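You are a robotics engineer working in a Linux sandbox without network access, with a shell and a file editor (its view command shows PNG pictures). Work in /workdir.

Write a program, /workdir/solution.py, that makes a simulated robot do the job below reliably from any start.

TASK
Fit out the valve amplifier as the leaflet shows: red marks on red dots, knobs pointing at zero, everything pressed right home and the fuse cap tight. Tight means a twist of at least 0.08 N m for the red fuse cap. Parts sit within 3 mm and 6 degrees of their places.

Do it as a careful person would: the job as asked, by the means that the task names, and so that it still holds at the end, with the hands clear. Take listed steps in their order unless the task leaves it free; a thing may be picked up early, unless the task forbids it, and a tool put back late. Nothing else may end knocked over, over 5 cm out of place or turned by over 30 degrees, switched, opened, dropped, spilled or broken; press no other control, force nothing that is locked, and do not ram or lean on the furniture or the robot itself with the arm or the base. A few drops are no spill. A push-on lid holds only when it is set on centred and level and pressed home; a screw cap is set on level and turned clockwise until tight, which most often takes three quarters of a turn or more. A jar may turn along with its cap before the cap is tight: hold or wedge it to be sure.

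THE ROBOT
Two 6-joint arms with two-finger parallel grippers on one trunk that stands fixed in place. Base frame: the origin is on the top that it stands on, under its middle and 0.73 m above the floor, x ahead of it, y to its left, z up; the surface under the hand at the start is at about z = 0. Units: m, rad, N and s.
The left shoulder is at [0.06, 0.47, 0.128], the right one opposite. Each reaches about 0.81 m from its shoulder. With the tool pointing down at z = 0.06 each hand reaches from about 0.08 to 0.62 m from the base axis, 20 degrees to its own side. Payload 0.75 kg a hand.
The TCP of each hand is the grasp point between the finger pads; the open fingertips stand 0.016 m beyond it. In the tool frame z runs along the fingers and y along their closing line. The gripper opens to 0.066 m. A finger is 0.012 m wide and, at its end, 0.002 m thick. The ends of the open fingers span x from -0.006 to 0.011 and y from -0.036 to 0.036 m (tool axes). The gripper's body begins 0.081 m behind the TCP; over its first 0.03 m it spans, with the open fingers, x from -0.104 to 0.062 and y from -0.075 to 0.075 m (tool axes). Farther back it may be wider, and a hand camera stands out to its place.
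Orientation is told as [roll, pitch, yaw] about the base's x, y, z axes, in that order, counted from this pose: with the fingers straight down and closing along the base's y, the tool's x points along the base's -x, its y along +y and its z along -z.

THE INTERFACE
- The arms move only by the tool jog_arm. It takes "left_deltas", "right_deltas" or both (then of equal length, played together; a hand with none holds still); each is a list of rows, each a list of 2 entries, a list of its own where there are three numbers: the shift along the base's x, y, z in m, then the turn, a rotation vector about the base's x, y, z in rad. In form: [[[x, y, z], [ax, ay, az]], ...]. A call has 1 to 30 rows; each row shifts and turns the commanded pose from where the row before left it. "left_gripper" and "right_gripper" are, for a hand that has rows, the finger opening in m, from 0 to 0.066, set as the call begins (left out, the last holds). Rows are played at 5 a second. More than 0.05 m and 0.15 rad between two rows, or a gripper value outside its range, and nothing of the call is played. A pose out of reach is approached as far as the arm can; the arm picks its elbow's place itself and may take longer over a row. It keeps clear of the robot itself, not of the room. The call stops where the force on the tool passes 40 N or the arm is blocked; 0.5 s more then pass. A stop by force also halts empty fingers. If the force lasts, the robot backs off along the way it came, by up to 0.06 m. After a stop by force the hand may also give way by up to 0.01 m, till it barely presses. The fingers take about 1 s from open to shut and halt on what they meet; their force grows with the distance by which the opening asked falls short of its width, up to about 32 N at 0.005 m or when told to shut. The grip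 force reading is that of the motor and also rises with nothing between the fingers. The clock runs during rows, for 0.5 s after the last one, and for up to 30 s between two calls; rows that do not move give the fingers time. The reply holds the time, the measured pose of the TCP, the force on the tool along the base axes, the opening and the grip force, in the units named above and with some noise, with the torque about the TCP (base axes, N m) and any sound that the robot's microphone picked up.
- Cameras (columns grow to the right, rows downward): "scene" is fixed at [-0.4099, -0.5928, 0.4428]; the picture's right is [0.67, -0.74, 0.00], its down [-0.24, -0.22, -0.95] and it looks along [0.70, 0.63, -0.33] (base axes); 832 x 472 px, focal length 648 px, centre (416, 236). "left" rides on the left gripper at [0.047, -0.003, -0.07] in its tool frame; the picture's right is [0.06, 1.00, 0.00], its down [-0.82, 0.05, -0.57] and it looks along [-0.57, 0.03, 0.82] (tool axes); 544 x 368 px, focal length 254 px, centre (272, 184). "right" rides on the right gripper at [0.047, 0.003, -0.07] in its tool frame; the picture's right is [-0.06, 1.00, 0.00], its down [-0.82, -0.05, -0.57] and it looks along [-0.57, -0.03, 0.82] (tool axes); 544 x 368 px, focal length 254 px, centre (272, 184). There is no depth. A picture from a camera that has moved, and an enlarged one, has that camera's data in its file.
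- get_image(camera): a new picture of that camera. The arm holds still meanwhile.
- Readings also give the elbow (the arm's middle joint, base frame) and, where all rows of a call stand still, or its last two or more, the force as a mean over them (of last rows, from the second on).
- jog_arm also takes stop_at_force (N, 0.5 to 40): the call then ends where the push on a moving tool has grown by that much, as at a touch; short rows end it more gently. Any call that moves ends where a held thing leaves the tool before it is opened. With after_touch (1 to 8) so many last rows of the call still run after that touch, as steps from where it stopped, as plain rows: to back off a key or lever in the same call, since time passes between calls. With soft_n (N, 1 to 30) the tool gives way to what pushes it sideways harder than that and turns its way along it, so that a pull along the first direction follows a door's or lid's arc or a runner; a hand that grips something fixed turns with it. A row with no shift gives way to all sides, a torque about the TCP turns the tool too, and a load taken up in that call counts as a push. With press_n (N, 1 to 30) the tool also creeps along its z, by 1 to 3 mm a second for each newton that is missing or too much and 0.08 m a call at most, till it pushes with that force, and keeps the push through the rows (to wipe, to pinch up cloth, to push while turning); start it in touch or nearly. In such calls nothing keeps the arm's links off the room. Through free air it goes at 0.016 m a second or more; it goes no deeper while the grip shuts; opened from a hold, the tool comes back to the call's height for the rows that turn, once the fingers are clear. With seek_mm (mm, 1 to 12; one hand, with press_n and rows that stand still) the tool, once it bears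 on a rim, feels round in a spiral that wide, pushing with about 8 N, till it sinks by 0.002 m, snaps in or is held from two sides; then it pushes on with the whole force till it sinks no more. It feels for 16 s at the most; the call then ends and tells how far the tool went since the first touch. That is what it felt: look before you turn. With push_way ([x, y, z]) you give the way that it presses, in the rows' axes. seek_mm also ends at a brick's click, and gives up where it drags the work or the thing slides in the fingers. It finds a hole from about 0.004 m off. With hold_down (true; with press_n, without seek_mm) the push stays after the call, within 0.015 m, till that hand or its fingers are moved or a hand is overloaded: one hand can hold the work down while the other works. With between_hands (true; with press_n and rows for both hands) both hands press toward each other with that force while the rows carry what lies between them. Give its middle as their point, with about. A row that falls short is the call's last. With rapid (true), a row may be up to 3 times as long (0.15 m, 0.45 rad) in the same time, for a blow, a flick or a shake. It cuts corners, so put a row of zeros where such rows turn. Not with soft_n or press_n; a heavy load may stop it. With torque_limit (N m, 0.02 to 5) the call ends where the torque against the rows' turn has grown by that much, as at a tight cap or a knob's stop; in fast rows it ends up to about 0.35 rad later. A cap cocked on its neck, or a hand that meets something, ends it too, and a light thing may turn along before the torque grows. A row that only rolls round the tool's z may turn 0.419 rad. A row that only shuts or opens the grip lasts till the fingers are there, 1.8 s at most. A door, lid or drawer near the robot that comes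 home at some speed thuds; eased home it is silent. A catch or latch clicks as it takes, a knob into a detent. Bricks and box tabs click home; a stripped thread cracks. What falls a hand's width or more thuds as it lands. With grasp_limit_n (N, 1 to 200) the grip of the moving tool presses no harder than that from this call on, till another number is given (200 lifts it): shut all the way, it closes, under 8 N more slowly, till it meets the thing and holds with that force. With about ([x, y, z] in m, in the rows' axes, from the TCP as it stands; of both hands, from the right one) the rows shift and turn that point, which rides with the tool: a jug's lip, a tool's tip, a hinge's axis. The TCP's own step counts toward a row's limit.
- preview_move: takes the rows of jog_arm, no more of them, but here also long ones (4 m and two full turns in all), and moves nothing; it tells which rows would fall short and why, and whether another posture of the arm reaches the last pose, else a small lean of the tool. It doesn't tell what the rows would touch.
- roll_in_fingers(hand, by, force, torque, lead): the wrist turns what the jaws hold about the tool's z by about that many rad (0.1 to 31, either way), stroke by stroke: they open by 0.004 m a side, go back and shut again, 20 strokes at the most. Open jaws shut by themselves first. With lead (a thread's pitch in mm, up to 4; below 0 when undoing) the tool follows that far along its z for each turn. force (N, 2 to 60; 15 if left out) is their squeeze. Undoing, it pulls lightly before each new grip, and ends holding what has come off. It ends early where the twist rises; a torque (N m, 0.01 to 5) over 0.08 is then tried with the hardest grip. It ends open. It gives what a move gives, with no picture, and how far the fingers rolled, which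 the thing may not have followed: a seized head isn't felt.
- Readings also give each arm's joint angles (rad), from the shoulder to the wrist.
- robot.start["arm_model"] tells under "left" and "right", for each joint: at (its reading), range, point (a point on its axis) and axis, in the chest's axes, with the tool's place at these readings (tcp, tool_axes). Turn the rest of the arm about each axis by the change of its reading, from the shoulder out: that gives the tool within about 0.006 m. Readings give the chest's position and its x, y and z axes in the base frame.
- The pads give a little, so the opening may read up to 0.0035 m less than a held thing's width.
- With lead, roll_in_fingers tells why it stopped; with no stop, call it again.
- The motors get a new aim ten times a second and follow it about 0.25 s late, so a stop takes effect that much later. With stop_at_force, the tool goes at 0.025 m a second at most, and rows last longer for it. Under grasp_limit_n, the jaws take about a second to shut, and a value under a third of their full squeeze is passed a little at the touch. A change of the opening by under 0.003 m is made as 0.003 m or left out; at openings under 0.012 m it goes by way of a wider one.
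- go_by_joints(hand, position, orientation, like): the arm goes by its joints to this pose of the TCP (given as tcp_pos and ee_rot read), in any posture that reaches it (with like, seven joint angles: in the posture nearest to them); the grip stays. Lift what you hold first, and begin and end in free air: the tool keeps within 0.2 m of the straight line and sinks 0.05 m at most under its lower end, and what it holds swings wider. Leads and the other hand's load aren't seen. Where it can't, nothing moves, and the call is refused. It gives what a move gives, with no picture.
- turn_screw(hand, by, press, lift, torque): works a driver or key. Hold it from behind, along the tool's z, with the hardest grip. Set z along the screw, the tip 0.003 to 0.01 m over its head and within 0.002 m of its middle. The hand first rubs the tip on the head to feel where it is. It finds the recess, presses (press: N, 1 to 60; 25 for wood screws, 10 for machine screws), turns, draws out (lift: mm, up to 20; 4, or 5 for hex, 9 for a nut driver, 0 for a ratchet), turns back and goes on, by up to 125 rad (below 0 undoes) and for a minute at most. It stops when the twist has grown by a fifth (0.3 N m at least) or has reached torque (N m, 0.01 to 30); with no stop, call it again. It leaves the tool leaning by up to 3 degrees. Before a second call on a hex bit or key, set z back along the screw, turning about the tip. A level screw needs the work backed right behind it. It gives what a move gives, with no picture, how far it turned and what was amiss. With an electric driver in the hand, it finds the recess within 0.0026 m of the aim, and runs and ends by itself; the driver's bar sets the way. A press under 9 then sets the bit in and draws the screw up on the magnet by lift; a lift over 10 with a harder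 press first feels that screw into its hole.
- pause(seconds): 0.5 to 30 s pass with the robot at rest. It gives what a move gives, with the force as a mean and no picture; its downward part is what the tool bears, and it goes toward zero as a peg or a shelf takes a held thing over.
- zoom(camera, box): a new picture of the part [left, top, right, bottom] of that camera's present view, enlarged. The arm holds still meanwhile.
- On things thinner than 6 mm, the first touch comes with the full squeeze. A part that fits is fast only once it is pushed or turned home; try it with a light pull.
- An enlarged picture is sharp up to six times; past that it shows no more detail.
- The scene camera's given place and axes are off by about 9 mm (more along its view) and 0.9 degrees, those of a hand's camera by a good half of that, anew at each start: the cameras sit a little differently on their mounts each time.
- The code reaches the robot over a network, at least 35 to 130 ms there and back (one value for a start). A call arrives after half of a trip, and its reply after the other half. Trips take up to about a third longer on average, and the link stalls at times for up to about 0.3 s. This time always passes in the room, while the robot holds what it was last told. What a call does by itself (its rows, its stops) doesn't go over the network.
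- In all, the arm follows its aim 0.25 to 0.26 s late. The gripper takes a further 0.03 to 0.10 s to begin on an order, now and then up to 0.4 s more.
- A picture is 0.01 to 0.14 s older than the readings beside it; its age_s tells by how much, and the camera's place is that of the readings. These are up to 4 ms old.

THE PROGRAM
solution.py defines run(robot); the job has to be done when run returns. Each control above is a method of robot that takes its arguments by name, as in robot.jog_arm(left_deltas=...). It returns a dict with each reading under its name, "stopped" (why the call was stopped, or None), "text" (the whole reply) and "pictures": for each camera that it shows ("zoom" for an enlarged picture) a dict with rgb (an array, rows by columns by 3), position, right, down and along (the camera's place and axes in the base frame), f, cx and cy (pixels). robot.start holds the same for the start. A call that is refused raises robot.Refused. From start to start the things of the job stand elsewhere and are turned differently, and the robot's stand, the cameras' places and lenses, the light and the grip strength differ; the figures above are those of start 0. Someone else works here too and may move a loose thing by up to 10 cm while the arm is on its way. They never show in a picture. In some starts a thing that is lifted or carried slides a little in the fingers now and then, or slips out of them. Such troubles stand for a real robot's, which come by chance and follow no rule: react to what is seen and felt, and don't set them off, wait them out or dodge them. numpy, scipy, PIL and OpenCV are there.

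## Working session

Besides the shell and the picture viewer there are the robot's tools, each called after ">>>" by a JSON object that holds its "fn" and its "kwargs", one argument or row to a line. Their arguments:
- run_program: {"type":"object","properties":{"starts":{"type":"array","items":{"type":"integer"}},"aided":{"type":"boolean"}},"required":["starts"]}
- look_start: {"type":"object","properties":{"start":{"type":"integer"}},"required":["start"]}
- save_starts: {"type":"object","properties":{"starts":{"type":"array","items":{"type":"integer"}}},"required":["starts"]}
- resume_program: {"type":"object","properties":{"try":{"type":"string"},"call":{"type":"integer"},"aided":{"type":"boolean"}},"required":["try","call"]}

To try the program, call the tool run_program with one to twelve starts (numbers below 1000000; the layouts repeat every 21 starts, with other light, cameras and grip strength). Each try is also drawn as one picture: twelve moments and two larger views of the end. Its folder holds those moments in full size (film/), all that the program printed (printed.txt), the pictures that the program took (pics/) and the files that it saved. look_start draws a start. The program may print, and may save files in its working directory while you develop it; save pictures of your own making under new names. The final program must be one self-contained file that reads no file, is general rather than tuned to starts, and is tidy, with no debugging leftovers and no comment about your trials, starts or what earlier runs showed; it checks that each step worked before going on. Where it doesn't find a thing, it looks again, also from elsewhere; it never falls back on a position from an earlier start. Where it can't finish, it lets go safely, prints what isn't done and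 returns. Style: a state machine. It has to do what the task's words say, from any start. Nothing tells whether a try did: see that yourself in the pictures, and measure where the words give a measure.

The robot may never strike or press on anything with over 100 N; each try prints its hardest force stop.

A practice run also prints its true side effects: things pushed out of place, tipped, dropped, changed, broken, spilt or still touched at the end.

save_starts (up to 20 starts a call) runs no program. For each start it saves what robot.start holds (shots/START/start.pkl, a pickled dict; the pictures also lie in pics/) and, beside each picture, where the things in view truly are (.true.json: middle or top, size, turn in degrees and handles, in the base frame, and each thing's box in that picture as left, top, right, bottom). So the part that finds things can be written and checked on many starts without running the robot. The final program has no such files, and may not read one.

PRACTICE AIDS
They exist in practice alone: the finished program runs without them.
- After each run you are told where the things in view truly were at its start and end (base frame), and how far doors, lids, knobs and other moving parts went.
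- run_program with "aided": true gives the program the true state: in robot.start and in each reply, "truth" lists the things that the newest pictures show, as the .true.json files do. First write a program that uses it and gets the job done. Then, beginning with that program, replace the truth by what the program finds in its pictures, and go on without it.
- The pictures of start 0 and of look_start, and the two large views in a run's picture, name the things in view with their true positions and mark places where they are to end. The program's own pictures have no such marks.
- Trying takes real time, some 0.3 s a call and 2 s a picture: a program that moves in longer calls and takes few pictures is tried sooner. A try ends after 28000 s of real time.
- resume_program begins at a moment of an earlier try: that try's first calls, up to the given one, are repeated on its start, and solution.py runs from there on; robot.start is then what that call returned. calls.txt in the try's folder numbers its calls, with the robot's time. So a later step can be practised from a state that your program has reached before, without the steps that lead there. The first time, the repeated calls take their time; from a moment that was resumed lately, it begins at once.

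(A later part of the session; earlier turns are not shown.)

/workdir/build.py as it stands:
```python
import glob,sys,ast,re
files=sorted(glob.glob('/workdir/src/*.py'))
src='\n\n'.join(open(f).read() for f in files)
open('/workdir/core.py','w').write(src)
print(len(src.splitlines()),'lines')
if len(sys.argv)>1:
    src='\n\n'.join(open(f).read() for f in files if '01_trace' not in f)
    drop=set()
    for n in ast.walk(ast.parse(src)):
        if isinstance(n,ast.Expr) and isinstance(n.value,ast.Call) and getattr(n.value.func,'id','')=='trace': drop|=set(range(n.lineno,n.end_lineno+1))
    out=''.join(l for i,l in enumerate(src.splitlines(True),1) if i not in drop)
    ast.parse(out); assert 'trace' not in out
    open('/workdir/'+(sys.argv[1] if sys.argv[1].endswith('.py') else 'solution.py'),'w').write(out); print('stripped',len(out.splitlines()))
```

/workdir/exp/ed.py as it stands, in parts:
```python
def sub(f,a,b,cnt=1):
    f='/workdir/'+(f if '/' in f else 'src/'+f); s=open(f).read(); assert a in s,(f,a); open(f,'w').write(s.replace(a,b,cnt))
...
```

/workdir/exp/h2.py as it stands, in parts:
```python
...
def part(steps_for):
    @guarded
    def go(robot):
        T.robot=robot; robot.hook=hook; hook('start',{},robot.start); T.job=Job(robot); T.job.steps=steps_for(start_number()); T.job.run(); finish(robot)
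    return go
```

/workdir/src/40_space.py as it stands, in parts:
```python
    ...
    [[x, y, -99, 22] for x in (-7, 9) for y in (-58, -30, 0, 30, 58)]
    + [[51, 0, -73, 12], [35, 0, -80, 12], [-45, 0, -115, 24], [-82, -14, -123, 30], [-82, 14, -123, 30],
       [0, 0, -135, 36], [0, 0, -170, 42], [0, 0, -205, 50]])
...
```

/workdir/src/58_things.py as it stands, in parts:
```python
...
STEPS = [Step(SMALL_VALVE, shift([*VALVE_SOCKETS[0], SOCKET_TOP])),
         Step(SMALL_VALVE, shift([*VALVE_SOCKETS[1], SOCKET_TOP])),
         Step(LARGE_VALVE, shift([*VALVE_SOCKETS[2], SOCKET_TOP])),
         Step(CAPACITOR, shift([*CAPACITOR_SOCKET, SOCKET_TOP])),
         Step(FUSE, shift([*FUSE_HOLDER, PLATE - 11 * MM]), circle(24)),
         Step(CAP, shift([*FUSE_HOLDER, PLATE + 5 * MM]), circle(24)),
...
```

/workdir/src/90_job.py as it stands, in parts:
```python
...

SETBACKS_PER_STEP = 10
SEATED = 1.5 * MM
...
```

View /workdir/v/a.png

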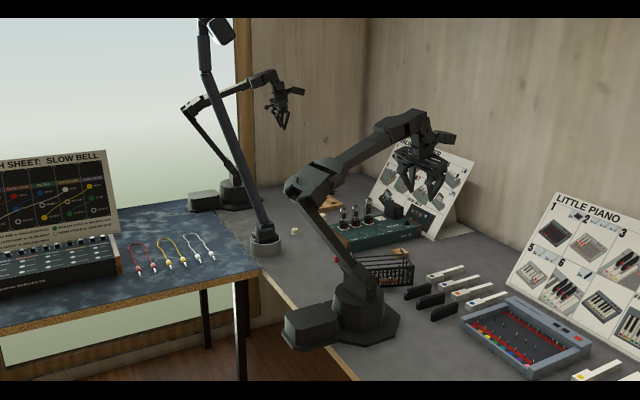

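```bash
cd /workdir && cat exp/ed.py | head -20; python3 - <<'E'
import sys; sys.path.insert(0,'exp')
from ed import *
sub('40_space.py','''    + [[51, 0, -73, 12], [35, 0, -80, 12],''','''    + [[-93, y, -98, 15] for y in (-14, 14)]
    + [[51, 0, -73, 12], [35, 0, -80, 12],''')
sub('90_job.py','SETBACKS_PER_STEP = 10','SETBACKS_PER_STEP = 14')
E
cat src/56_fitting.py src/62_examining.py
```

```text
def sub(f,a,b,cnt=1):
    f='/workdir/'+(f if '/' in f else 'src/'+f); s=open(f).read(); assert a in s,(f,a); open(f,'w').write(s.replace(a,b,cnt))
def between(f,a,b,new):
    f='/workdir/'+(f if '/' in f else 'src/'+f); s=open(f).read(); i=s.index(a); j=s.index(b,i) if b else len(s); open(f,'w').write(s[:i]+new+s[j:])
# ------------------------------------------------------------------------------------------------
# Fitting a shape's outlines to the edges in pictures
# ------------------------------------------------------------------------------------------------

CLEAR_EDGE = 0.12


@dataclass
class Outline:
    """Points on the outlines of pieces: in the room, in the picture, and their outward normals."""
    points: np.ndarray
    pixels: np.ndarray
    normals: np.ndarray
    owners: np.ndarray


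def outline(view, pieces, pose, spacing, hiders=None, floor=-1.0):
    """The outlines that the view can show of the pieces, but for what lies below the floor."""
    camera = inverse(pose) @ view.pose
    points, normals, owners = [], [], []
    for index, piece in enumerate(pieces):
        ring = cv2.convexHull(view.project(piece.corners, camera).astype(np.float32), returnPoints=False).ravel()
        ring = np.append(ring, ring[0])
        rays = (piece.corners[ring] - place(camera)) @ camera[:3, :3]
        sides = np.cross(rays[1:], rays[:-1])
        run = np.concatenate([[0], np.cumsum(2 * length(sides) / length(rays[1:] + rays[:-1]) + 1e-9)])
        count = max(4, int(run[-1] / spacing))
        marks = (np.arange(count) + 0.5) * run[-1] / count
        side = np.searchsorted(run, marks) - 1
        share = ((marks - run[side]) / (run[side + 1] - run[side]))[:, None]
        points.append(piece.corners[ring[side]] * (1 - share) + piece.corners[ring[side + 1]] * share)
        normals.append(unit(sides[side, :2]))
        owners.append(np.full(count, index))
    points, normals, owners = np.vstack(points), np.vstack(normals), np.concatenate(owners)
    placed = moved(pose, points)
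    pixels = view.project(placed)
    seen = view.shows(pixels) & (placed[:, 2] > floor)
    solid = np.array([piece.make == "solid" for piece in pieces])[owners]
    for piece in pieces if hiders is None else hiders:
        exposed = seen & solid if piece.make == "glass" else seen
        if piece.make != "flat" and exposed.any():
            seen[exposed] = ~piece.hides(place(camera), points[exposed])
    return Outline(placed[seen], pixels[seen], normals[seen], owners[seen])


def contrast(pieces, owners, drops):
    """How well the changes of log colour from inside to outside (n x ... x 3) suit each piece's look."""
    weights = np.float32([LOOKS[piece.look] or (0, 0, 0) for piece in pieces])[owners]
    weights = weights.reshape(len(owners), *[1] * (drops.ndim - 2), 3)
    return np.where(weights.any(-1), (drops * weights).sum(-1), length(drops) * 0.7)


def edge_candidates(view, pieces, line, reach):
    """For each outline point the strongest few edges across it: their distances (m) and strengths."""
    scale = view.focal / np.maximum((line.points - place(view.pose)) @ view.pose[:3, 2], 0.02)
    step = max(0.7, np.median(scale) * reach / 14)
    count = max(int(np.median(scale) * reach / step), 1) + 4
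    steps = np.arange(-count, count + 1) * step
    across = line.pixels[:, None] + steps[:, None] * line.normals[:, None]
    along = line.normals[:, None, ::-1] * [-1, 1] * np.maximum(1, 0.4 * MM * scale)[:, None, None]
    profile = sum(sample(view.logs(step * 0.7), across + k * along) for k in (-1, 0, 1)) / 3
    drops = (profile[:, :-4] + 2 * profile[:, 1:-3] - 2 * profile[:, 3:-1] - profile[:, 4:]) / 3
    response = contrast(pieces, line.owners, drops) * view.shows_well(across[:, 2:-2])
    before, at, after = response[:, :-2], response[:, 1:-1], response[:, 2:]
    strength = np.where((at > before) & (at >= after) & (at > 0), at ** 2 / (at ** 2 + CLEAR_EDGE ** 2), 0)
    offsets = (steps[3:-3] + peak_offset(before, at, after) * step) / scale[:, None]
    best = np.argsort(-strength, 1)[:, :5]
    return np.take_along_axis(offsets, best, 1), np.take_along_axis(strength, best, 1), scale


@dataclass
class Fit:
    """A fitted pose; support tells for each piece what share of its outline lay on edges."""
    pose: np.ndarray
    score: float = 0.0
    support: np.ndarray = None
    amount: np.ndarray = None


def fit_outlines(views, pieces, pose, frame, doubt, reaches, floor=-1.0, start=None):
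    """Fits the pieces to the views' edges.

    The pose is what is expected, within doubt (six numbers, in the frame); the search begins at
    start, or there, and reaches less far in each round.
    """
    x = np.zeros(6) if start is None else numbers(inverse(frame) @ start @ inverse(pose) @ frame)
    weights = np.array([piece.weight for piece in pieces])
    spacing = max(1.2 * MM, length(np.ptp(np.vstack([piece.corners for piece in pieces]), axis=0)) / 60)
    for reach in reaches:
        current = frame @ motion(x)
        rows = []
        for view in views:
            line = outline(view, pieces, current @ inverse(frame) @ pose, spacing, floor=floor)
            if len(line.owners) >= 4:
                offsets, strengths, scale = edge_candidates(view, pieces, line, reach)
                local = moved(inverse(current), line.points)
                nudged = [view.project(moved(frame @ motion(x + 1e-5 * nudge), local)) for nudge in np.eye(6)]
                slopes = np.einsum("knd,nd->nk", nudged - line.pixels, line.normals) / 1e-5 / scale[:, None]
                rows.append((offsets, strengths, slopes, line.owners, np.maximum(0.2 * MM, 0.6 / scale)))
        if not rows:
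            return Fit(pose, 0.0, np.zeros(len(pieces)), np.zeros(len(pieces)))
        offsets, strengths, slopes, owners, noise = map(np.concatenate, zip(*rows))
        change = np.zeros(6)
        for share in np.geomspace(1 / 2, 1 / 6, 8):
            blur = np.maximum(noise, reach * share)
            belief = strengths * np.exp(-0.5 * ((offsets - (slopes @ change)[:, None]) / blur[:, None]) ** 2)
            total = belief.sum(1) + 1e-9
            trust = 0.3 * weights[owners] * total / (total + 0.15) / blur ** 2
            normal = slopes.T @ (slopes * trust[:, None]) + np.diag(1 / np.square(doubt))
            change = np.linalg.solve(normal, slopes.T @ (trust * (belief * offsets).sum(1) / total)
                                     - x / np.square(doubt))
        x = x + change
    misses = (offsets - (slopes @ change)[:, None]) / (1.6 * noise[:, None])
    hits = (strengths * np.exp(-0.5 * misses ** 2)).max(1)
    amount = np.bincount(owners, minlength=len(pieces)) * spacing
    support = np.bincount(owners, hits, len(pieces)) * spacing / (amount + 1e-9)
    score = (support * amount) @ weights / (amount @ weights)
    return Fit(frame @ motion(x) @ inverse(frame) @ pose, score, support, amount)


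def scan_outline(view, pieces, poses, shifts, cell, hiders=None, floor=-1.0, spacing=None):
    """How strongly edges support each pose moved by each shift: poses by shifts, in metres of outline."""
    weights = np.array([piece.weight for piece in pieces])
    spacing = spacing or 1.5 * cell
    scale = view.focal / length(place(poses[0]) - place(view.pose))
    step = max(1.0, 0.7 * cell * scale)
    logs = view.logs(0.6 * step)
    scores = np.zeros((len(poses), len(shifts)))
    for index, pose in enumerate(poses):
        line = outline(view, pieces, pose, spacing, hiders, floor)
        if len(line.owners):
            pixels = view.project(line.points[:, None] + shifts)
            normals = step * line.normals[:, None]
            drop = contrast(pieces, line.owners, sample(logs, pixels - normals) - sample(logs, pixels + normals))
            gain = drop * np.abs(drop) / (drop ** 2 + CLEAR_EDGE ** 2) * view.shows_well(pixels)
            scores[index] = spacing * weights[line.owners] @ (np.maximum(gain, -0.3) - 0.15)
    return scores


def best_turn(views, shape, pose, floor=-1.0, turns=circle(72)):
    """The pose turned about its own z so that the marks fit best."""
    poses = pose @ turn("z", turns)
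    scores = sum(scan_outline(view, shape.marks, poses, np.zeros((1, 3)), 0.8 * MM, shape.pieces, floor)[:, 0]
                 for view in views)
    return poses[scores.argmax()]
# ------------------------------------------------------------------------------------------------
# Fitting things at rest and things in a hand
# ------------------------------------------------------------------------------------------------

FAINT_FIT, GOOD_FIT, FAIR_FIT, PLAIN_FIT = 0.18, 0.3, 0.35, 0.5
WIDE_REACHES = 5 * MM, 3 * MM, 1.5 * MM, MM


def floor_under(thing):
    """The height below which a thing that stands in a block is hidden."""
    return thing.kind.stances[0].floor if upright(thing.pose) else -1.0


def fit_resting(views, thing, reaches, slack=0.01, marks=False):
    """Fits a thing that rests as before, up to about the slack from where it was."""
    shape = thing.kind.shape
    if upright(thing.pose):
        frame, tumble = on_table(*thing.middle[:2], heading(thing.pose), thing.middle[2]), (0.01, 0.01)
    else:
        frame = on_table(*thing.middle[:2], np.arctan2(thing.pose[1, 2], thing.pose[0, 2]), thing.middle[2])
        tumble = (0.15 if marks else 0.005, 0.015)
    spin = 0.2 if marks or not upright(thing.pose) or len(thing.kind.stances[0].turns) > 1 else 1e-4
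    return fit_outlines(views, shape.pieces if marks else shape.body, thing.pose, frame,
                        [slack, slack, 1.2 * MM, *tumble, spin], reaches, floor_under(thing))


def find_near(views, kind, point, radius, stances=None, cell=2 * MM):
    """The best fit of a thing of that kind, resting in any way, within the radius of the point."""
    steps = np.arange(-round(radius / cell), round(radius / cell) + 1) * cell
    shifts = plane(steps, steps, 0.0).reshape(-1, 3)
    fits = []
    for rest in stances or kind.stances:
        poses = on_table(point[0], point[1], rest.turns) @ rest.pose
        scores = sum(scan_outline(view, kind.shape.body, poses, shifts, cell, floor=rest.floor,
                                  spacing=max(1.5 * cell, kind.size / 30)) for view in views)
        best_pose, best_shift = np.unravel_index(scores.argmax(), scores.shape)
        guess = Thing(kind, shift(shifts[best_shift]) @ poses[best_pose])
        fits.append((fit_resting(views, guess, (2.5 * cell, 3 * MM, 1.5 * MM)), rest.odds))
    return max(fits, key=lambda entry: entry[0].score * entry[1])[0]


def find_holder(view, expected, radius):
    """The fit of the fuse holder on the plate, within the radius of the expected pose."""
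    steps = np.arange(-radius, radius + MM / 2, MM)
    shifts = plane(steps, steps, 0.0).reshape(-1, 3) @ expected[:3, :3].T
    start = shift(shifts[scan_outline(view, HOLDER_SHAPE.body, expected[None], shifts, MM).argmax()]) @ expected
    return fit_outlines([view], HOLDER_SHAPE.body, expected, expected, [radius, radius, 0.7 * MM, 1e-4, 1e-4, 1e-4],
                        (2 * MM, 1.2 * MM), start=start)


def mark_shown(fit, shape):
    """Whether the fit found the mark that tells a part's turn."""
    index = len(shape.body)
    return fit.support[index] > 0.45 and fit.amount[index] > 0.012


def pivot(thing, grip):
    """The frame between the pads that hold a part: y across them and z along the part."""
    frame = thing.pose @ grip.pose @ shift(UP * grip.back)
    frame[:3, 0] = unit(np.cross(frame[:3, 1], thing.pose[:3, 2] - 1e-3 * frame[:3, 2]))
    frame[:3, 2] = np.cross(frame[:3, 0], frame[:3, 1])
    return frame


def likely_errors(kind):
    """Poses in a part's frame to begin fits from, where its edges could be taken for each other."""
    if kind is FUSE:
        return shift(np.outer([0, -5, 5], UP * MM))
    return turn("z", DEG * np.array([0, -7, 7] if kind.shape.marks else [0]))


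def best_fit(fits):
    return max(fits, key=lambda fit: fit.score)


def fit_held(views, thing, grip, reaches, slack=1.0, floor=-1.0, starts=(np.eye(4),)):
    """Fits a part that the fingers hold; it can slide and swing between the pads, and roll a little."""
    roll = 0.15 if thing.kind.shape.marks else 0.015
    doubt = [4 * MM * slack, 1.5 * MM, 5 * MM * slack, 0.015, thing.kind.swing * slack, roll]
    return best_fit(fit_outlines(views, thing.kind.shape.pieces, thing.pose, pivot(thing, grip), doubt, reaches, floor,
                                 thing.pose @ start) for start in starts)


def search_held(view, thing, grip):
    """Fits a part that may have slid or swung far between the pads."""
    frame, cell = pivot(thing, grip), 2 * MM
    poses = frame @ turn("y", DEG * np.arange(-120, 121, 6)) @ inverse(frame) @ thing.pose
    along, aside = grid(np.arange(-9, 10) * cell, np.arange(-9, 10) * cell)
    shifts = np.outer(along, frame[:3, 2]) + np.outer(aside, frame[:3, 0])
    scores = scan_outline(view, thing.kind.shape.body, poses, shifts, cell, spacing=thing.kind.size / 30)
    best_pose, best_shift = np.unravel_index(scores.argmax(), scores.shape)
    guess = Thing(thing.kind, shift(shifts[best_shift]) @ poses[best_pose])
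    return fit_held([view], guess, replace(grip, pose=inverse(guess.pose) @ view.tool), WIDE_REACHES)
```

```bash
cd /workdir && cat src/84_inserting.py
```

```text
# ------------------------------------------------------------------------------------------------
# Fitting a part to the chassis. One hand holds it, and both cameras see it with the chassis.
# ------------------------------------------------------------------------------------------------

HOVER = 4 * MM
RIM_FORCE = 12.0
# Where to aim each time that a part has stopped on the rim: a valve is turned, the rest step aside.
TWISTS = turn("z", DEG * np.array([0, 0, 3, -3, 6, -6]))
SIDESTEPS = shift(1.4 * MM * np.array([[0, 0, 0], [0, 0, 0], [1, 0, 0], [-1, 0, 0], [0, 1, 0], [0, -1, 0]]))


class Insertion:
    """The chassis pose here is the one that suits the holding arm, with what is left of its errors."""

    def __init__(self, cell, arm, home):
        self.cell, self.arm, self.home = cell, arm, home
        self.watcher, self.thing, self.kind = cell.other(arm), arm.held, arm.held.kind
        self.chassis = cell.chassis
        self.nudges = TWISTS if self.kind in PLUG_INS else SIDESTEPS
        self.snaps = cell.link.snaps
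        self.tries = self.looks = self.presses = 0

    @property
    def snapped(self):
        return self.cell.link.snaps > self.snaps

    @property
    def down(self):
        return -self.chassis[:3, 2]

    @property
    def floor(self):
        """The height below which the part is hidden in the chassis."""
        return place(self.chassis @ self.home)[2] + (self.kind.depth if self.kind is FUSE else -MM)

    @property
    def feet(self):
        """The part's lowest points in the tool's frame."""
        return moved(inverse(self.arm.grip.pose), self.kind.tips)

    @property
    def height(self):
        """How far the held part is above its home."""
        return (inverse(self.chassis @ self.home) @ self.arm.carried().pose)[2, 3]

    def tool_at(self, height):
        return self.chassis @ shift(UP * height) @ self.home @ self.nudges[self.tries] @ self.arm.grip.pose

    def miss(self, pose):
        """How far aside the tips are, for a pose in the frame of the home."""
        return length((moved(pose, self.kind.tips) - self.kind.tips)[:, :2]).max()

    # Looking

    def watch(self):
        """Brings the other camera to where it sees the part's place, clear of the holding hand's way."""
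        cell, arm = self.cell, self.arm
        tools = np.array([self.tool_at(self.kind.depth), self.tool_at(0), self.tool_at(0) @ shift(-UP * STAND_OFF)])
        stops = [arm_solids(arm, joints) for joints in (*arm.reach(tools), arm.joints)]
        home = self.chassis @ self.home
        points = moved(home, self.kind.balls[:, :3] * [1, 1, 0] + UP * (self.kind.depth + HOVER))
        points = np.unique(points.round(3), axis=0)
        joints, far, tilt, azimuth = vantages(self.watcher, place(home, UP * 0.02), [0.2, 0.25, 0.31, 0.38, 0.45],
                                              DEG * np.array([35, 45, 55, 65]), circle(24), circle(8))
        part = cell.sees(self.watcher, joints, points, self.thing, stops[0]).mean(1)
        marks = cell.sees(self.watcher, joints, moved(self.chassis, SPOT_PLACES[::2] + UP * 2 * MM), more=stops[0]).mean(1)
        front = np.cos(azimuth - heading(home) - np.pi / 2) * (self.kind in PLUG_INS)
        own_sight = unit(place(home) - place(tools[0], CAMERA_ON_TOOL))
        alike = np.maximum(pointing(azimuth, tilt, 0)[:, :3, 2] @ own_sight - 0.65, 0)
        costs = 3 * far + 1.5 * np.abs(tilt - 55 * DEG) + 5 * alike - 3 * part - 1.5 * marks - 0.3 * front
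        cell.go_to_best(self.watcher, joints, costs + 0.05 * travel(self.watcher.joints, joints), sum(stops, []))

    def registered_view(self, arm):
        """A view of the part and its place, and the chassis as that camera sees it, or None."""
        near = SPOT_PLACES[np.argsort(length(SPOT_PLACES - place(self.home)))[:26]]
        points = np.vstack([moved(self.chassis, [*near, place(self.home)]), moved(self.thing.pose, self.kind.balls[:, :3])])
        view = arm.look(points, 0.008)
        if arm is self.watcher:
            fingers = finger_corners(self.arm.tool, self.arm.opening)
            ranges = [length(corners[:4].mean(0) - place(view.pose)) for corners in fingers]
            view.blot([corners for corners, far in zip(fingers, ranges) if far < min(ranges) + 0.7 * self.arm.opening])
        bare = view.without([body for thing in {self.thing, *self.cell.fitted} for body in thing.bodies])
        chassis, seen = track_chassis(bare, self.chassis if arm is self.arm else self.cell.chassis, CALIBRATED)
        trace("marks", count=len(seen), arm=arm)
        marked = len(seen) >= 7
        if self.kind in (FUSE, CAP):
            holder = (chassis if marked else self.chassis) @ shift([*FUSE_HOLDER, PLATE])
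            fit = find_holder(bare, holder, 3 * MM if marked else 8 * MM)
            trace("holder", view=bare, fit=fit, thing=Thing(Kind("holder", HOLDER_SHAPE, [], [], ()), holder))
            if fit.score >= (FAIR_FIT if marked else PLAIN_FIT):
                return view, fit.pose @ shift([*-FUSE_HOLDER, -PLATE])
        return view, chassis if marked else None

    def look(self):
        """Finds the chassis anew. Returns the two views, and whether the holding hand's shows it."""
        (own, own_chassis), (side, side_chassis) = map(self.registered_view, (self.arm, self.watcher))
        if own_chassis is None and side_chassis is None:
            raise Setback("the chassis is not where it was")
        self.chassis = side_chassis if own_chassis is None else own_chassis
        self.cell.set_chassis(self.chassis)
        if side_chassis is None:
            return [own], True
        return [own, side.taken_from(self.chassis @ inverse(side_chassis) @ side.pose)], own_chassis is not None

    def measure(self, widely=False):
        """Finds the held part and the chassis anew; returns the part's pose in the frame of its home."""
        if self.arm.has_lost_hold():
            raise Setback(f"the {self.kind.name} slipped out of the fingers")
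        self.arm.carried()
        views, linked = self.look()
        starts = likely_errors(self.kind)[:None if widely else 1]
        fit = fit_held(views if linked else views[:1], self.thing, self.arm.grip, WIDE_REACHES[not widely:],
                       floor=self.floor, starts=starts)
        if not linked:
            # The part itself links the two cameras: one sees it in the hand, the other over the chassis.
            doubt = [3 * MM, 3 * MM, 1.5 * MM, 0.006, 0.006, 0.01]
            beside = best_fit(fit_outlines(views[1:], self.kind.shape.pieces, fit.pose, fit.pose, doubt, WIDE_REACHES,
                                           self.floor, fit.pose @ start) for start in starts)
            trace("beside", view=views[1], thing=self.thing, fit=beside)
            self.chassis = fit.pose @ inverse(beside.pose) @ self.chassis
            fit.score = min(fit.score, beside.score)
        error = inverse(self.chassis @ self.home) @ fit.pose
        trace("measure", views=views, thing=self.thing, fit=fit, error=error, arm=self.arm, chassis=self.chassis, linked=linked)
        if fit.score < 0.8 * GOOD_FIT:
            raise Setback(f"the {self.kind.name} does not show where the fingers should hold it")
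        self.thing.pose = fit.pose
        self.arm.grip.pose = inverse(fit.pose) @ self.arm.tool
        return error

    def inspect(self):
        """The pose of the released part in the frame of its home, or None if it does not show there."""
        views, linked = self.look()
        home = self.chassis @ self.home
        views = views if linked else views[1:]
        doubt = [1.5 * MM, 1.5 * MM, 5 * MM, 0.02, 0.02, 0.1 if self.kind.shape.marks else 0.005]
        fit = best_fit(fit_outlines(views, self.kind.shape.pieces, home, home, doubt, (3 * MM, 1.5 * MM, MM), self.floor,
                                    shift(UP * height) @ home) for height in np.arange(0, self.kind.depth, 4 * MM))
        trace("inspect", views=views, thing=self.thing, fit=fit, error=inverse(home) @ fit.pose, chassis=self.chassis, linked=linked)
        return inverse(home) @ fit.pose if fit.score >= 0.8 * GOOD_FIT else None

    # Moving

    def arrive(self):
        """Brings the part high over its place, then down to where it is seen well."""
        cell, arm = self.cell, self.arm
        cell.park(self.watcher)
        low = self.kind.depth + self.kind.headroom
        hovers = np.array([self.tool_at(height) for height in np.linspace(low, max(low, 0.11), 9)])
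        joints = arm.solve(hovers, 0.02)
        steady = np.cumprod(np.abs(np.diff(joints, axis=0)).max(1) < 0.25).sum()
        cell.go(arm, arm.reach(hovers[steady]))
        check_hold(arm)
        self.watch()
        self.look()
        arm.line(self.tool_at(low), 0.2)
        self.measure(widely=True)
        arm.line(self.tool_at(low - 5 * MM), 0.15)

    def align(self):
        """Brings the part's tips just over its place."""
        height = self.kind.depth + HOVER
        for attempt in range(4):
            self.arm.line(self.tool_at(height), 0.12)
            self.arm.settle(self.tool_at(height), self.down, self.feet)
            error = inverse(self.nudges[self.tries]) @ self.measure(widely=attempt == 0)
            if self.miss(error) < MM and lean(error) < 1.5 * DEG and abs(heading(error)) < 1.5 * DEG:
                return
        if self.miss(error) > 2.2 * MM or lean(error) > 4 * DEG:
            raise Setback(f"the {self.kind.name} does not come to rest over its place")

    def push(self):
        """Pushes the part down, gently as long as it may be on the rim; returns whether it is past the rim."""
        def past_rim(left):
            return left + self.kind.stop < self.kind.depth - 2 * MM

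        return past_rim(self.arm.push(self.down, self.height - self.kind.stop, self.feet.mean(0),
                                      lambda left: min(self.kind.push, np.inf if past_rim(left) else RIM_FORCE)))

    def press(self):
        """Pushes the part in, feeling for the way if it stops on the rim; returns whether it went in."""
        if not self.push() and not self.snapped and self.kind.stop < 0:
            self.arm.seek(self.down, 3)
            if not self.snapped:
                self.push()
        deep = 0.75 * self.kind.depth
        if self.snapped or self.height > deep:
            return self.snapped
        error = self.measure(widely=True)
        return error[2, 3] < deep and self.miss(error) < 3 * MM and lean(error) < 10 * DEG

    def lift(self):
        """Draws the part up again for another try."""
        self.arm.back_off(-self.down, self.kind.depth + 3 * HOVER - self.height)
        self.tries = (self.tries + 1) % len(self.nudges)
        if self.tries == 0:
            raise Setback(f"the {self.kind.name} does not go into its place")
        check_hold(self.arm)
        self.measure(widely=True)

    def press_home(self, height):
        """Presses with the fingertips on the top of the released part, which stands that high."""
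        cell, home, presses = self.cell, self.chassis @ self.home, presses_for(self.kind)
        costs = np.array([hold_costs(cell, arm, self.thing, home[None], presses, 0.02, 35 * DEG)[0] + (arm is self.watcher)
                          + 0.3 * travel(arm.joints, np.nan_to_num(arm.solve(home @ [press.pose for press in presses])))
                          for arm in cell.arms])
        if not np.isfinite(costs.min()):
            raise Setback(f"no hand can press on the {self.kind.name}")
        which, index = np.unravel_index(cell.varied(costs).argmin(), costs.shape)
        arm, press = cell.arms[which], presses[index]
        cell.park(cell.other(arm))
        cell.go(arm, arm.reach(shift(UP * (height + 0.02)) @ home @ press.pose), press.gap)
        above = shift(UP * (height + HOVER)) @ home @ press.pose
        arm.line(above, 0.12)
        arm.settle(above, self.down, FINGERTIP)
        arm.push(self.down, height + HOVER + 5 * MM, FINGERTIP.mean(0), lambda _: MOST_FORCE)
        arm.back_off(UP)
        arm.set_gap(WIDE_OPEN)
        self.presses += 1
```

```bash
cd /workdir && python3 build.py && cat > solution.py <<'E'
import sys; sys.path[:0]=['/workdir','/workdir/exp']
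import h2
run=h2.part(lambda s: list(h2.STEPS[4:]))
E
cat st.py; cat src/58_things.py | sed -n 1,216p | cut -c1-200 | sed -n 60,216p
```

```text
2776 lines
"""short summary of runs: st.py prefix"""
import sys,glob,re
for d in sorted(sum([glob.glob('/workdir/runs/%s*'%p) for p in sys.argv[1:]],[])):
    try: L=open(d+'/log.txt').read().splitlines()
    except OSError: print(d,'no log'); continue
    print('#',d.split('/')[-1]); done=[]; seen={}; n=0
    for l in L:
        l=re.sub(r'\s+',' ',l).replace('[ ','[').replace(' ]',']').replace('. ',' ').replace('.]',']')
        m=re.search(r'DONE (.*) legs (\d+) snapped (\w+) presses (\d+) tries (\d+)',l)
        if m: done.append(m[1].replace('small ','s').replace('large ','l').replace('fuse cap','cap')[:5]+('/L'+m[2] if m[2]!='1' else '')+('/nosnap' if m[3]=='False' and 'fuse' not in m[1] else '')+('/P'+m[4] if int(m[4])>('cap' in m[1].split()) else '')+('/T'+m[5] if m[5]!='0' else ''))
        elif re.search('SETBACK|MOVED|PRINT|END|Error|stopped|thud|crack|pop',l) and 'push F' not in l: 
            key=re.sub(r'[-\d.]+','',l); seen[key]=seen.get(key,0)+1; n+=seen[key]<=1
            if seen[key]<=1 and (n<=12 or 'END' in l): print('  ',l[:150])
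        elif 'FINAL' in l and len(done)==9:
            m=re.search(r'FINAL (.*) TRUE \[(.*)\] yaw (\S+) tilt (\S+)',l)
            if m:
                v=[abs(float(x)) for x in m[2].split()]; y=abs(float(m[3])); y=0 if 'fuse' in m[1] else min(y,abs(180-y)) if 'guard' in m[1] else y
                if max(v)>1.5 or y>3 or float(m[4])>2: print('  ',l)
    print('   done:',' '.join(done))
    swing: float = 0.1
    sides: int = 24

    @cached_property
    def balls(self):
        return np.vstack([solid.balls() for solid in self.solids])

    @cached_property
    def tips(self):
        """The lowest points of a part, which meet its place first."""
        corners = self.shape.corners
        return corners[corners[:, 2] < corners[:, 2].min() + 0.1 * MM]

    @cached_property
    def size(self):
        return length(np.ptp(self.shape.corners, axis=0))


def plug_in(name, shape, radius, top, leaning, look, holds):
    stances = [stance(shape, lowest=BLOCK_TOP - 16 * MM, floor=BLOCK_TOP - 0.5 * MM), stance(shape, leaning, circle(36))]
    holds = [Hold(height, back, width, cost=cost + (back / 13) ** 2 / 2, lowest=lowest)
             for height, width, cost, lowest in holds for back in (0, 6, 10)]
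    return Kind(name, shape, [cylinder(radius, 0, top), cylinder(0.011, -0.016, 0)], stances, (look, 0.02), holds,
                depth=16 * MM, push=29.0, side_view=0.06)


def knob(name, shape, radius):
    holds = [Hold(height, back, 2 * radius, cost=cost, lowest=3)
             for height, back, cost in ((12, 8, 0.0), (13, 10, 0.2), (15, 11, 0.5))]
    return Kind(name, shape, [cylinder(radius * MM, 0, 0.019)], [stance(shape)], ("bright", radius * MM), holds,
                depth=10 * MM, push=29.0, swing=0.05)


SMALL_VALVE = plug_in("small valve", SMALL_VALVE_SHAPE, 0.015, 0.073, 91, "dark",
                      [(40, 28, 0, 22), (53, 28, 0.2, 22), (61, 28, 1.5, 22)])
LARGE_VALVE = plug_in("large valve", LARGE_VALVE_SHAPE, 0.0194, 0.091, 86, "dark", [(54, 38.8, 0, 22), (10, 30.6, 2, -99)])
CAPACITOR = plug_in("capacitor", CAPACITOR_SHAPE, 0.0168, 0.062, 90, "blue", [(33, 33.6, 0, 12), (46, 33.6, 0.2, 12)])
FUSE = Kind("fuse", FUSE_SHAPE, [cylinder(3.2 * MM, 0, 0.032)],
            [stance(FUSE_SHAPE, lowest=5 * MM, floor=FUSE_BLOCK_TOP), stance(FUSE_SHAPE, 90, circle(36)[:18], odds=0.5)],
            ("bright", 0.005), [Hold(27, 11, 6.3)], depth=22 * MM, stop=9 * MM, push=5.0, side_view=0.08)
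CAP = Kind("fuse cap", CAP_SHAPE, [cylinder(0.011, 0, 0.022)], [stance(CAP_SHAPE)], ("red", 0.011),
           [Hold(14, 6, 21.6)], depth=6 * MM, stop=MM, push=5.0, swing=0.02)
LARGE_KNOB, SMALL_KNOB = knob("large knob", LARGE_KNOB_SHAPE, 15.8), knob("small knob", SMALL_KNOB_SHAPE, 10.8)
GUARD = Kind("guard", GUARD_SHAPE, [box([-0.081, -0.032, -0.011], [0.081, 0.032, 0.1065]),
                                    box([-0.024, -0.006, 0.1065], [0.024, 0.006, 0.132])],
             [stance(GUARD_SHAPE, 0, circle(48)[:24]), stance(GUARD_SHAPE, 90, circle(48))], ("dark", 0.05),
             [Hold(125, 4, 12), Hold(125, 5, 48, 90 * DEG, cost=0.5)], depth=11 * MM, push=31.0, headroom=0.1, sides=2)
VALVE_BLOCK = Kind("valve block", VALVE_BLOCK_SHAPE, [box([-0.062, -0.062, 0], [0.062, 0.062, BLOCK_TOP])],
                   [stance(VALVE_BLOCK_SHAPE, 0, circle(48)[:12])], ("wood", 0.06))
FUSE_BLOCK = Kind("fuse block", FUSE_BLOCK_SHAPE, [box([-0.02, -0.02, 0], [0.02, 0.02, FUSE_BLOCK_TOP])],
                  [stance(FUSE_BLOCK_SHAPE, 0, circle(32)[:8])], ("wood", 0.02))
LEAFLET = Kind("leaflet", LEAFLET_SHAPE,
               [box([-0.215, -0.1, -0.01], [0.215, 0.1, 0.012]),
                box([-0.215, 0, -0.2], [0.215, 0.332, 0.005]).at(shift([0, -0.096, 0]) @ turn("x", 54 * DEG))],
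               [stance(LEAFLET_SHAPE, 0, DEG * np.arange(-110, -69, 2.0), 2 * MM)], ("bright", 0.1))
CAMERA_ON_TOOL = np.array([0.047, 0.0, -0.07])
FINGERTIP = MM * np.array([[-4, 0, 16], [9, 0, 16]])
PLUG_INS = SMALL_VALVE, LARGE_VALVE, CAPACITOR
LOOK_ALIKES = {SMALL_VALVE: LARGE_VALVE, LARGE_VALVE: SMALL_VALVE, SMALL_KNOB: LARGE_KNOB, LARGE_KNOB: SMALL_KNOB}


def holes_for(kind, things):
    """The mouths of the blocks' holes in which a kind of part can stand."""
    block, holes = (FUSE_BLOCK, [UP * FUSE_BLOCK_TOP]) if kind is FUSE else (VALVE_BLOCK, BLOCK_HOLES)
    return [hole for thing in things if thing.kind is block for hole in moved(flattened(thing.pose), holes)]


@dataclass(eq=False)
class Thing:
    """A thing in the room. It has a home, in the chassis frame, once it is fitted."""
    kind: Kind
    pose: np.ndarray
    home: np.ndarray = None
    turn_known: bool = True

    @property
    def middle(self):
        return place(self.pose, self.kind.shape.middle)

    @property
    def solids(self):
        return [solid.at(self.pose) for solid in self.kind.solids]

    @property
    def bodies(self):
        """The corners of each piece that can hide something."""
        return [moved(self.pose, piece.corners) for piece in self.kind.shape.body]


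@dataclass
class Step:
    """A part and its place in the chassis frame; the turns are those that will do there."""
    kind: Kind
    home: np.ndarray
    turns: np.ndarray = field(default_factory=lambda: np.zeros(1))

    @property
    def homes(self):
        return self.home @ turn("z", self.turns)


STEPS = [Step(SMALL_VALVE, shift([*VALVE_SOCKETS[0], SOCKET_TOP])),
         Step(SMALL_VALVE, shift([*VALVE_SOCKETS[1], SOCKET_TOP])),
         Step(LARGE_VALVE, shift([*VALVE_SOCKETS[2], SOCKET_TOP])),
         Step(CAPACITOR, shift([*CAPACITOR_SOCKET, SOCKET_TOP])),
         Step(FUSE, shift([*FUSE_HOLDER, PLATE - 11 * MM]), circle(24)),
         Step(CAP, shift([*FUSE_HOLDER, PLATE + 5 * MM]), circle(24)),
         Step(LARGE_KNOB, shift([*SHAFTS[0], PLATE + 2 * MM])),
         Step(SMALL_KNOB, shift([*SHAFTS[1], PLATE + 2 * MM])),
         Step(GUARD, shift([*JACKS.mean(0), PLATE + MM]), circle(2))]


@dataclass
class Grip:
    """The tool's pose in a thing's frame, the open fingers' least gap, the thing's width, and its place along the pads."""
    pose: np.ndarray
    gap: float
    cost: float
    width: float = 0.0
    back: float = 0.0


def grips_at(kind, hold):
    """The grips of a hold that keep the hand clear of the part.

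    A grip costs more if it leans, or if the hand's camera would see the part only from its end.
    """
    tilt, gap = DEG * np.arange(-135, 136, 7.5), hold.width * MM + 0.009
    poses = shift(UP * hold.height * MM) @ pointing(hold.azimuth, tilt, 0) @ shift(-UP * hold.back * MM)
    costs = hold.cost + 0.6 * (tilt / (45 * DEG)) ** 2
    costs += 4 * np.maximum(1 - length(place(poses, CAMERA_ON_TOOL)[:, :2]) / kind.side_view, 0).clip(max=0.5)
    room = clearance(*placed_balls(poses, gripper_balls(gap + 0.008)), kind.solids)
    good = (room > 2 * MM) & (moved(poses, FINGERTIP)[..., 2].min(1) > hold.lowest * MM)
    return [Grip(pose, gap, cost, hold.width * MM, hold.back * MM) for pose, cost in zip(poses[good], costs[good])]


def rim_grips():
    """Grips on the edge of the guard's roof, by which it can be turned round while it lies on its side."""
    along, tilt, roll = grid([-0.03, 0, 0.03], DEG * np.arange(-45, 46, 15), circle(2))
    edges = shift(np.outer(along, [1, 0, 0]) + MM * np.array([0, 28, 105.5])) @ turn("x", -90 * DEG)
    costs = 2 + 30 * np.abs(along) + 0.6 * (tilt / (45 * DEG)) ** 2
    return [Grip(pose, 0.013, cost, 2 * MM, 8 * MM)
            for pose, cost in zip(edges @ pointing(0, tilt, roll) @ shift(-UP * 8 * MM), costs)]


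@cache
def grips_for(kind):
    """All grips on a kind of part: those from one side, then the same from each other side."""
    grips = [grip for hold in kind.holds for grip in grips_at(kind, hold)] + (rim_grips() if kind is GUARD else [])
    return [replace(grip, pose=side @ grip.pose) for side in turn("z", circle(kind.sides)) for grip in grips]


def presses_for(kind):
    """The poses in which the fingertips, nearly shut, bear on the top of a part."""
    azimuth, tilt, roll = grid(circle(8), DEG * np.array([0, 10, 20, 30]), circle(12))
    poses = shift(UP * kind.shape.corners[:, 2].max()) @ pointing(azimuth, tilt, roll) @ shift(-FINGERTIP.mean(0))
    return [Grip(pose, 4 * MM, (angle / (15 * DEG)) ** 2) for pose, angle in zip(poses, tilt)]
```

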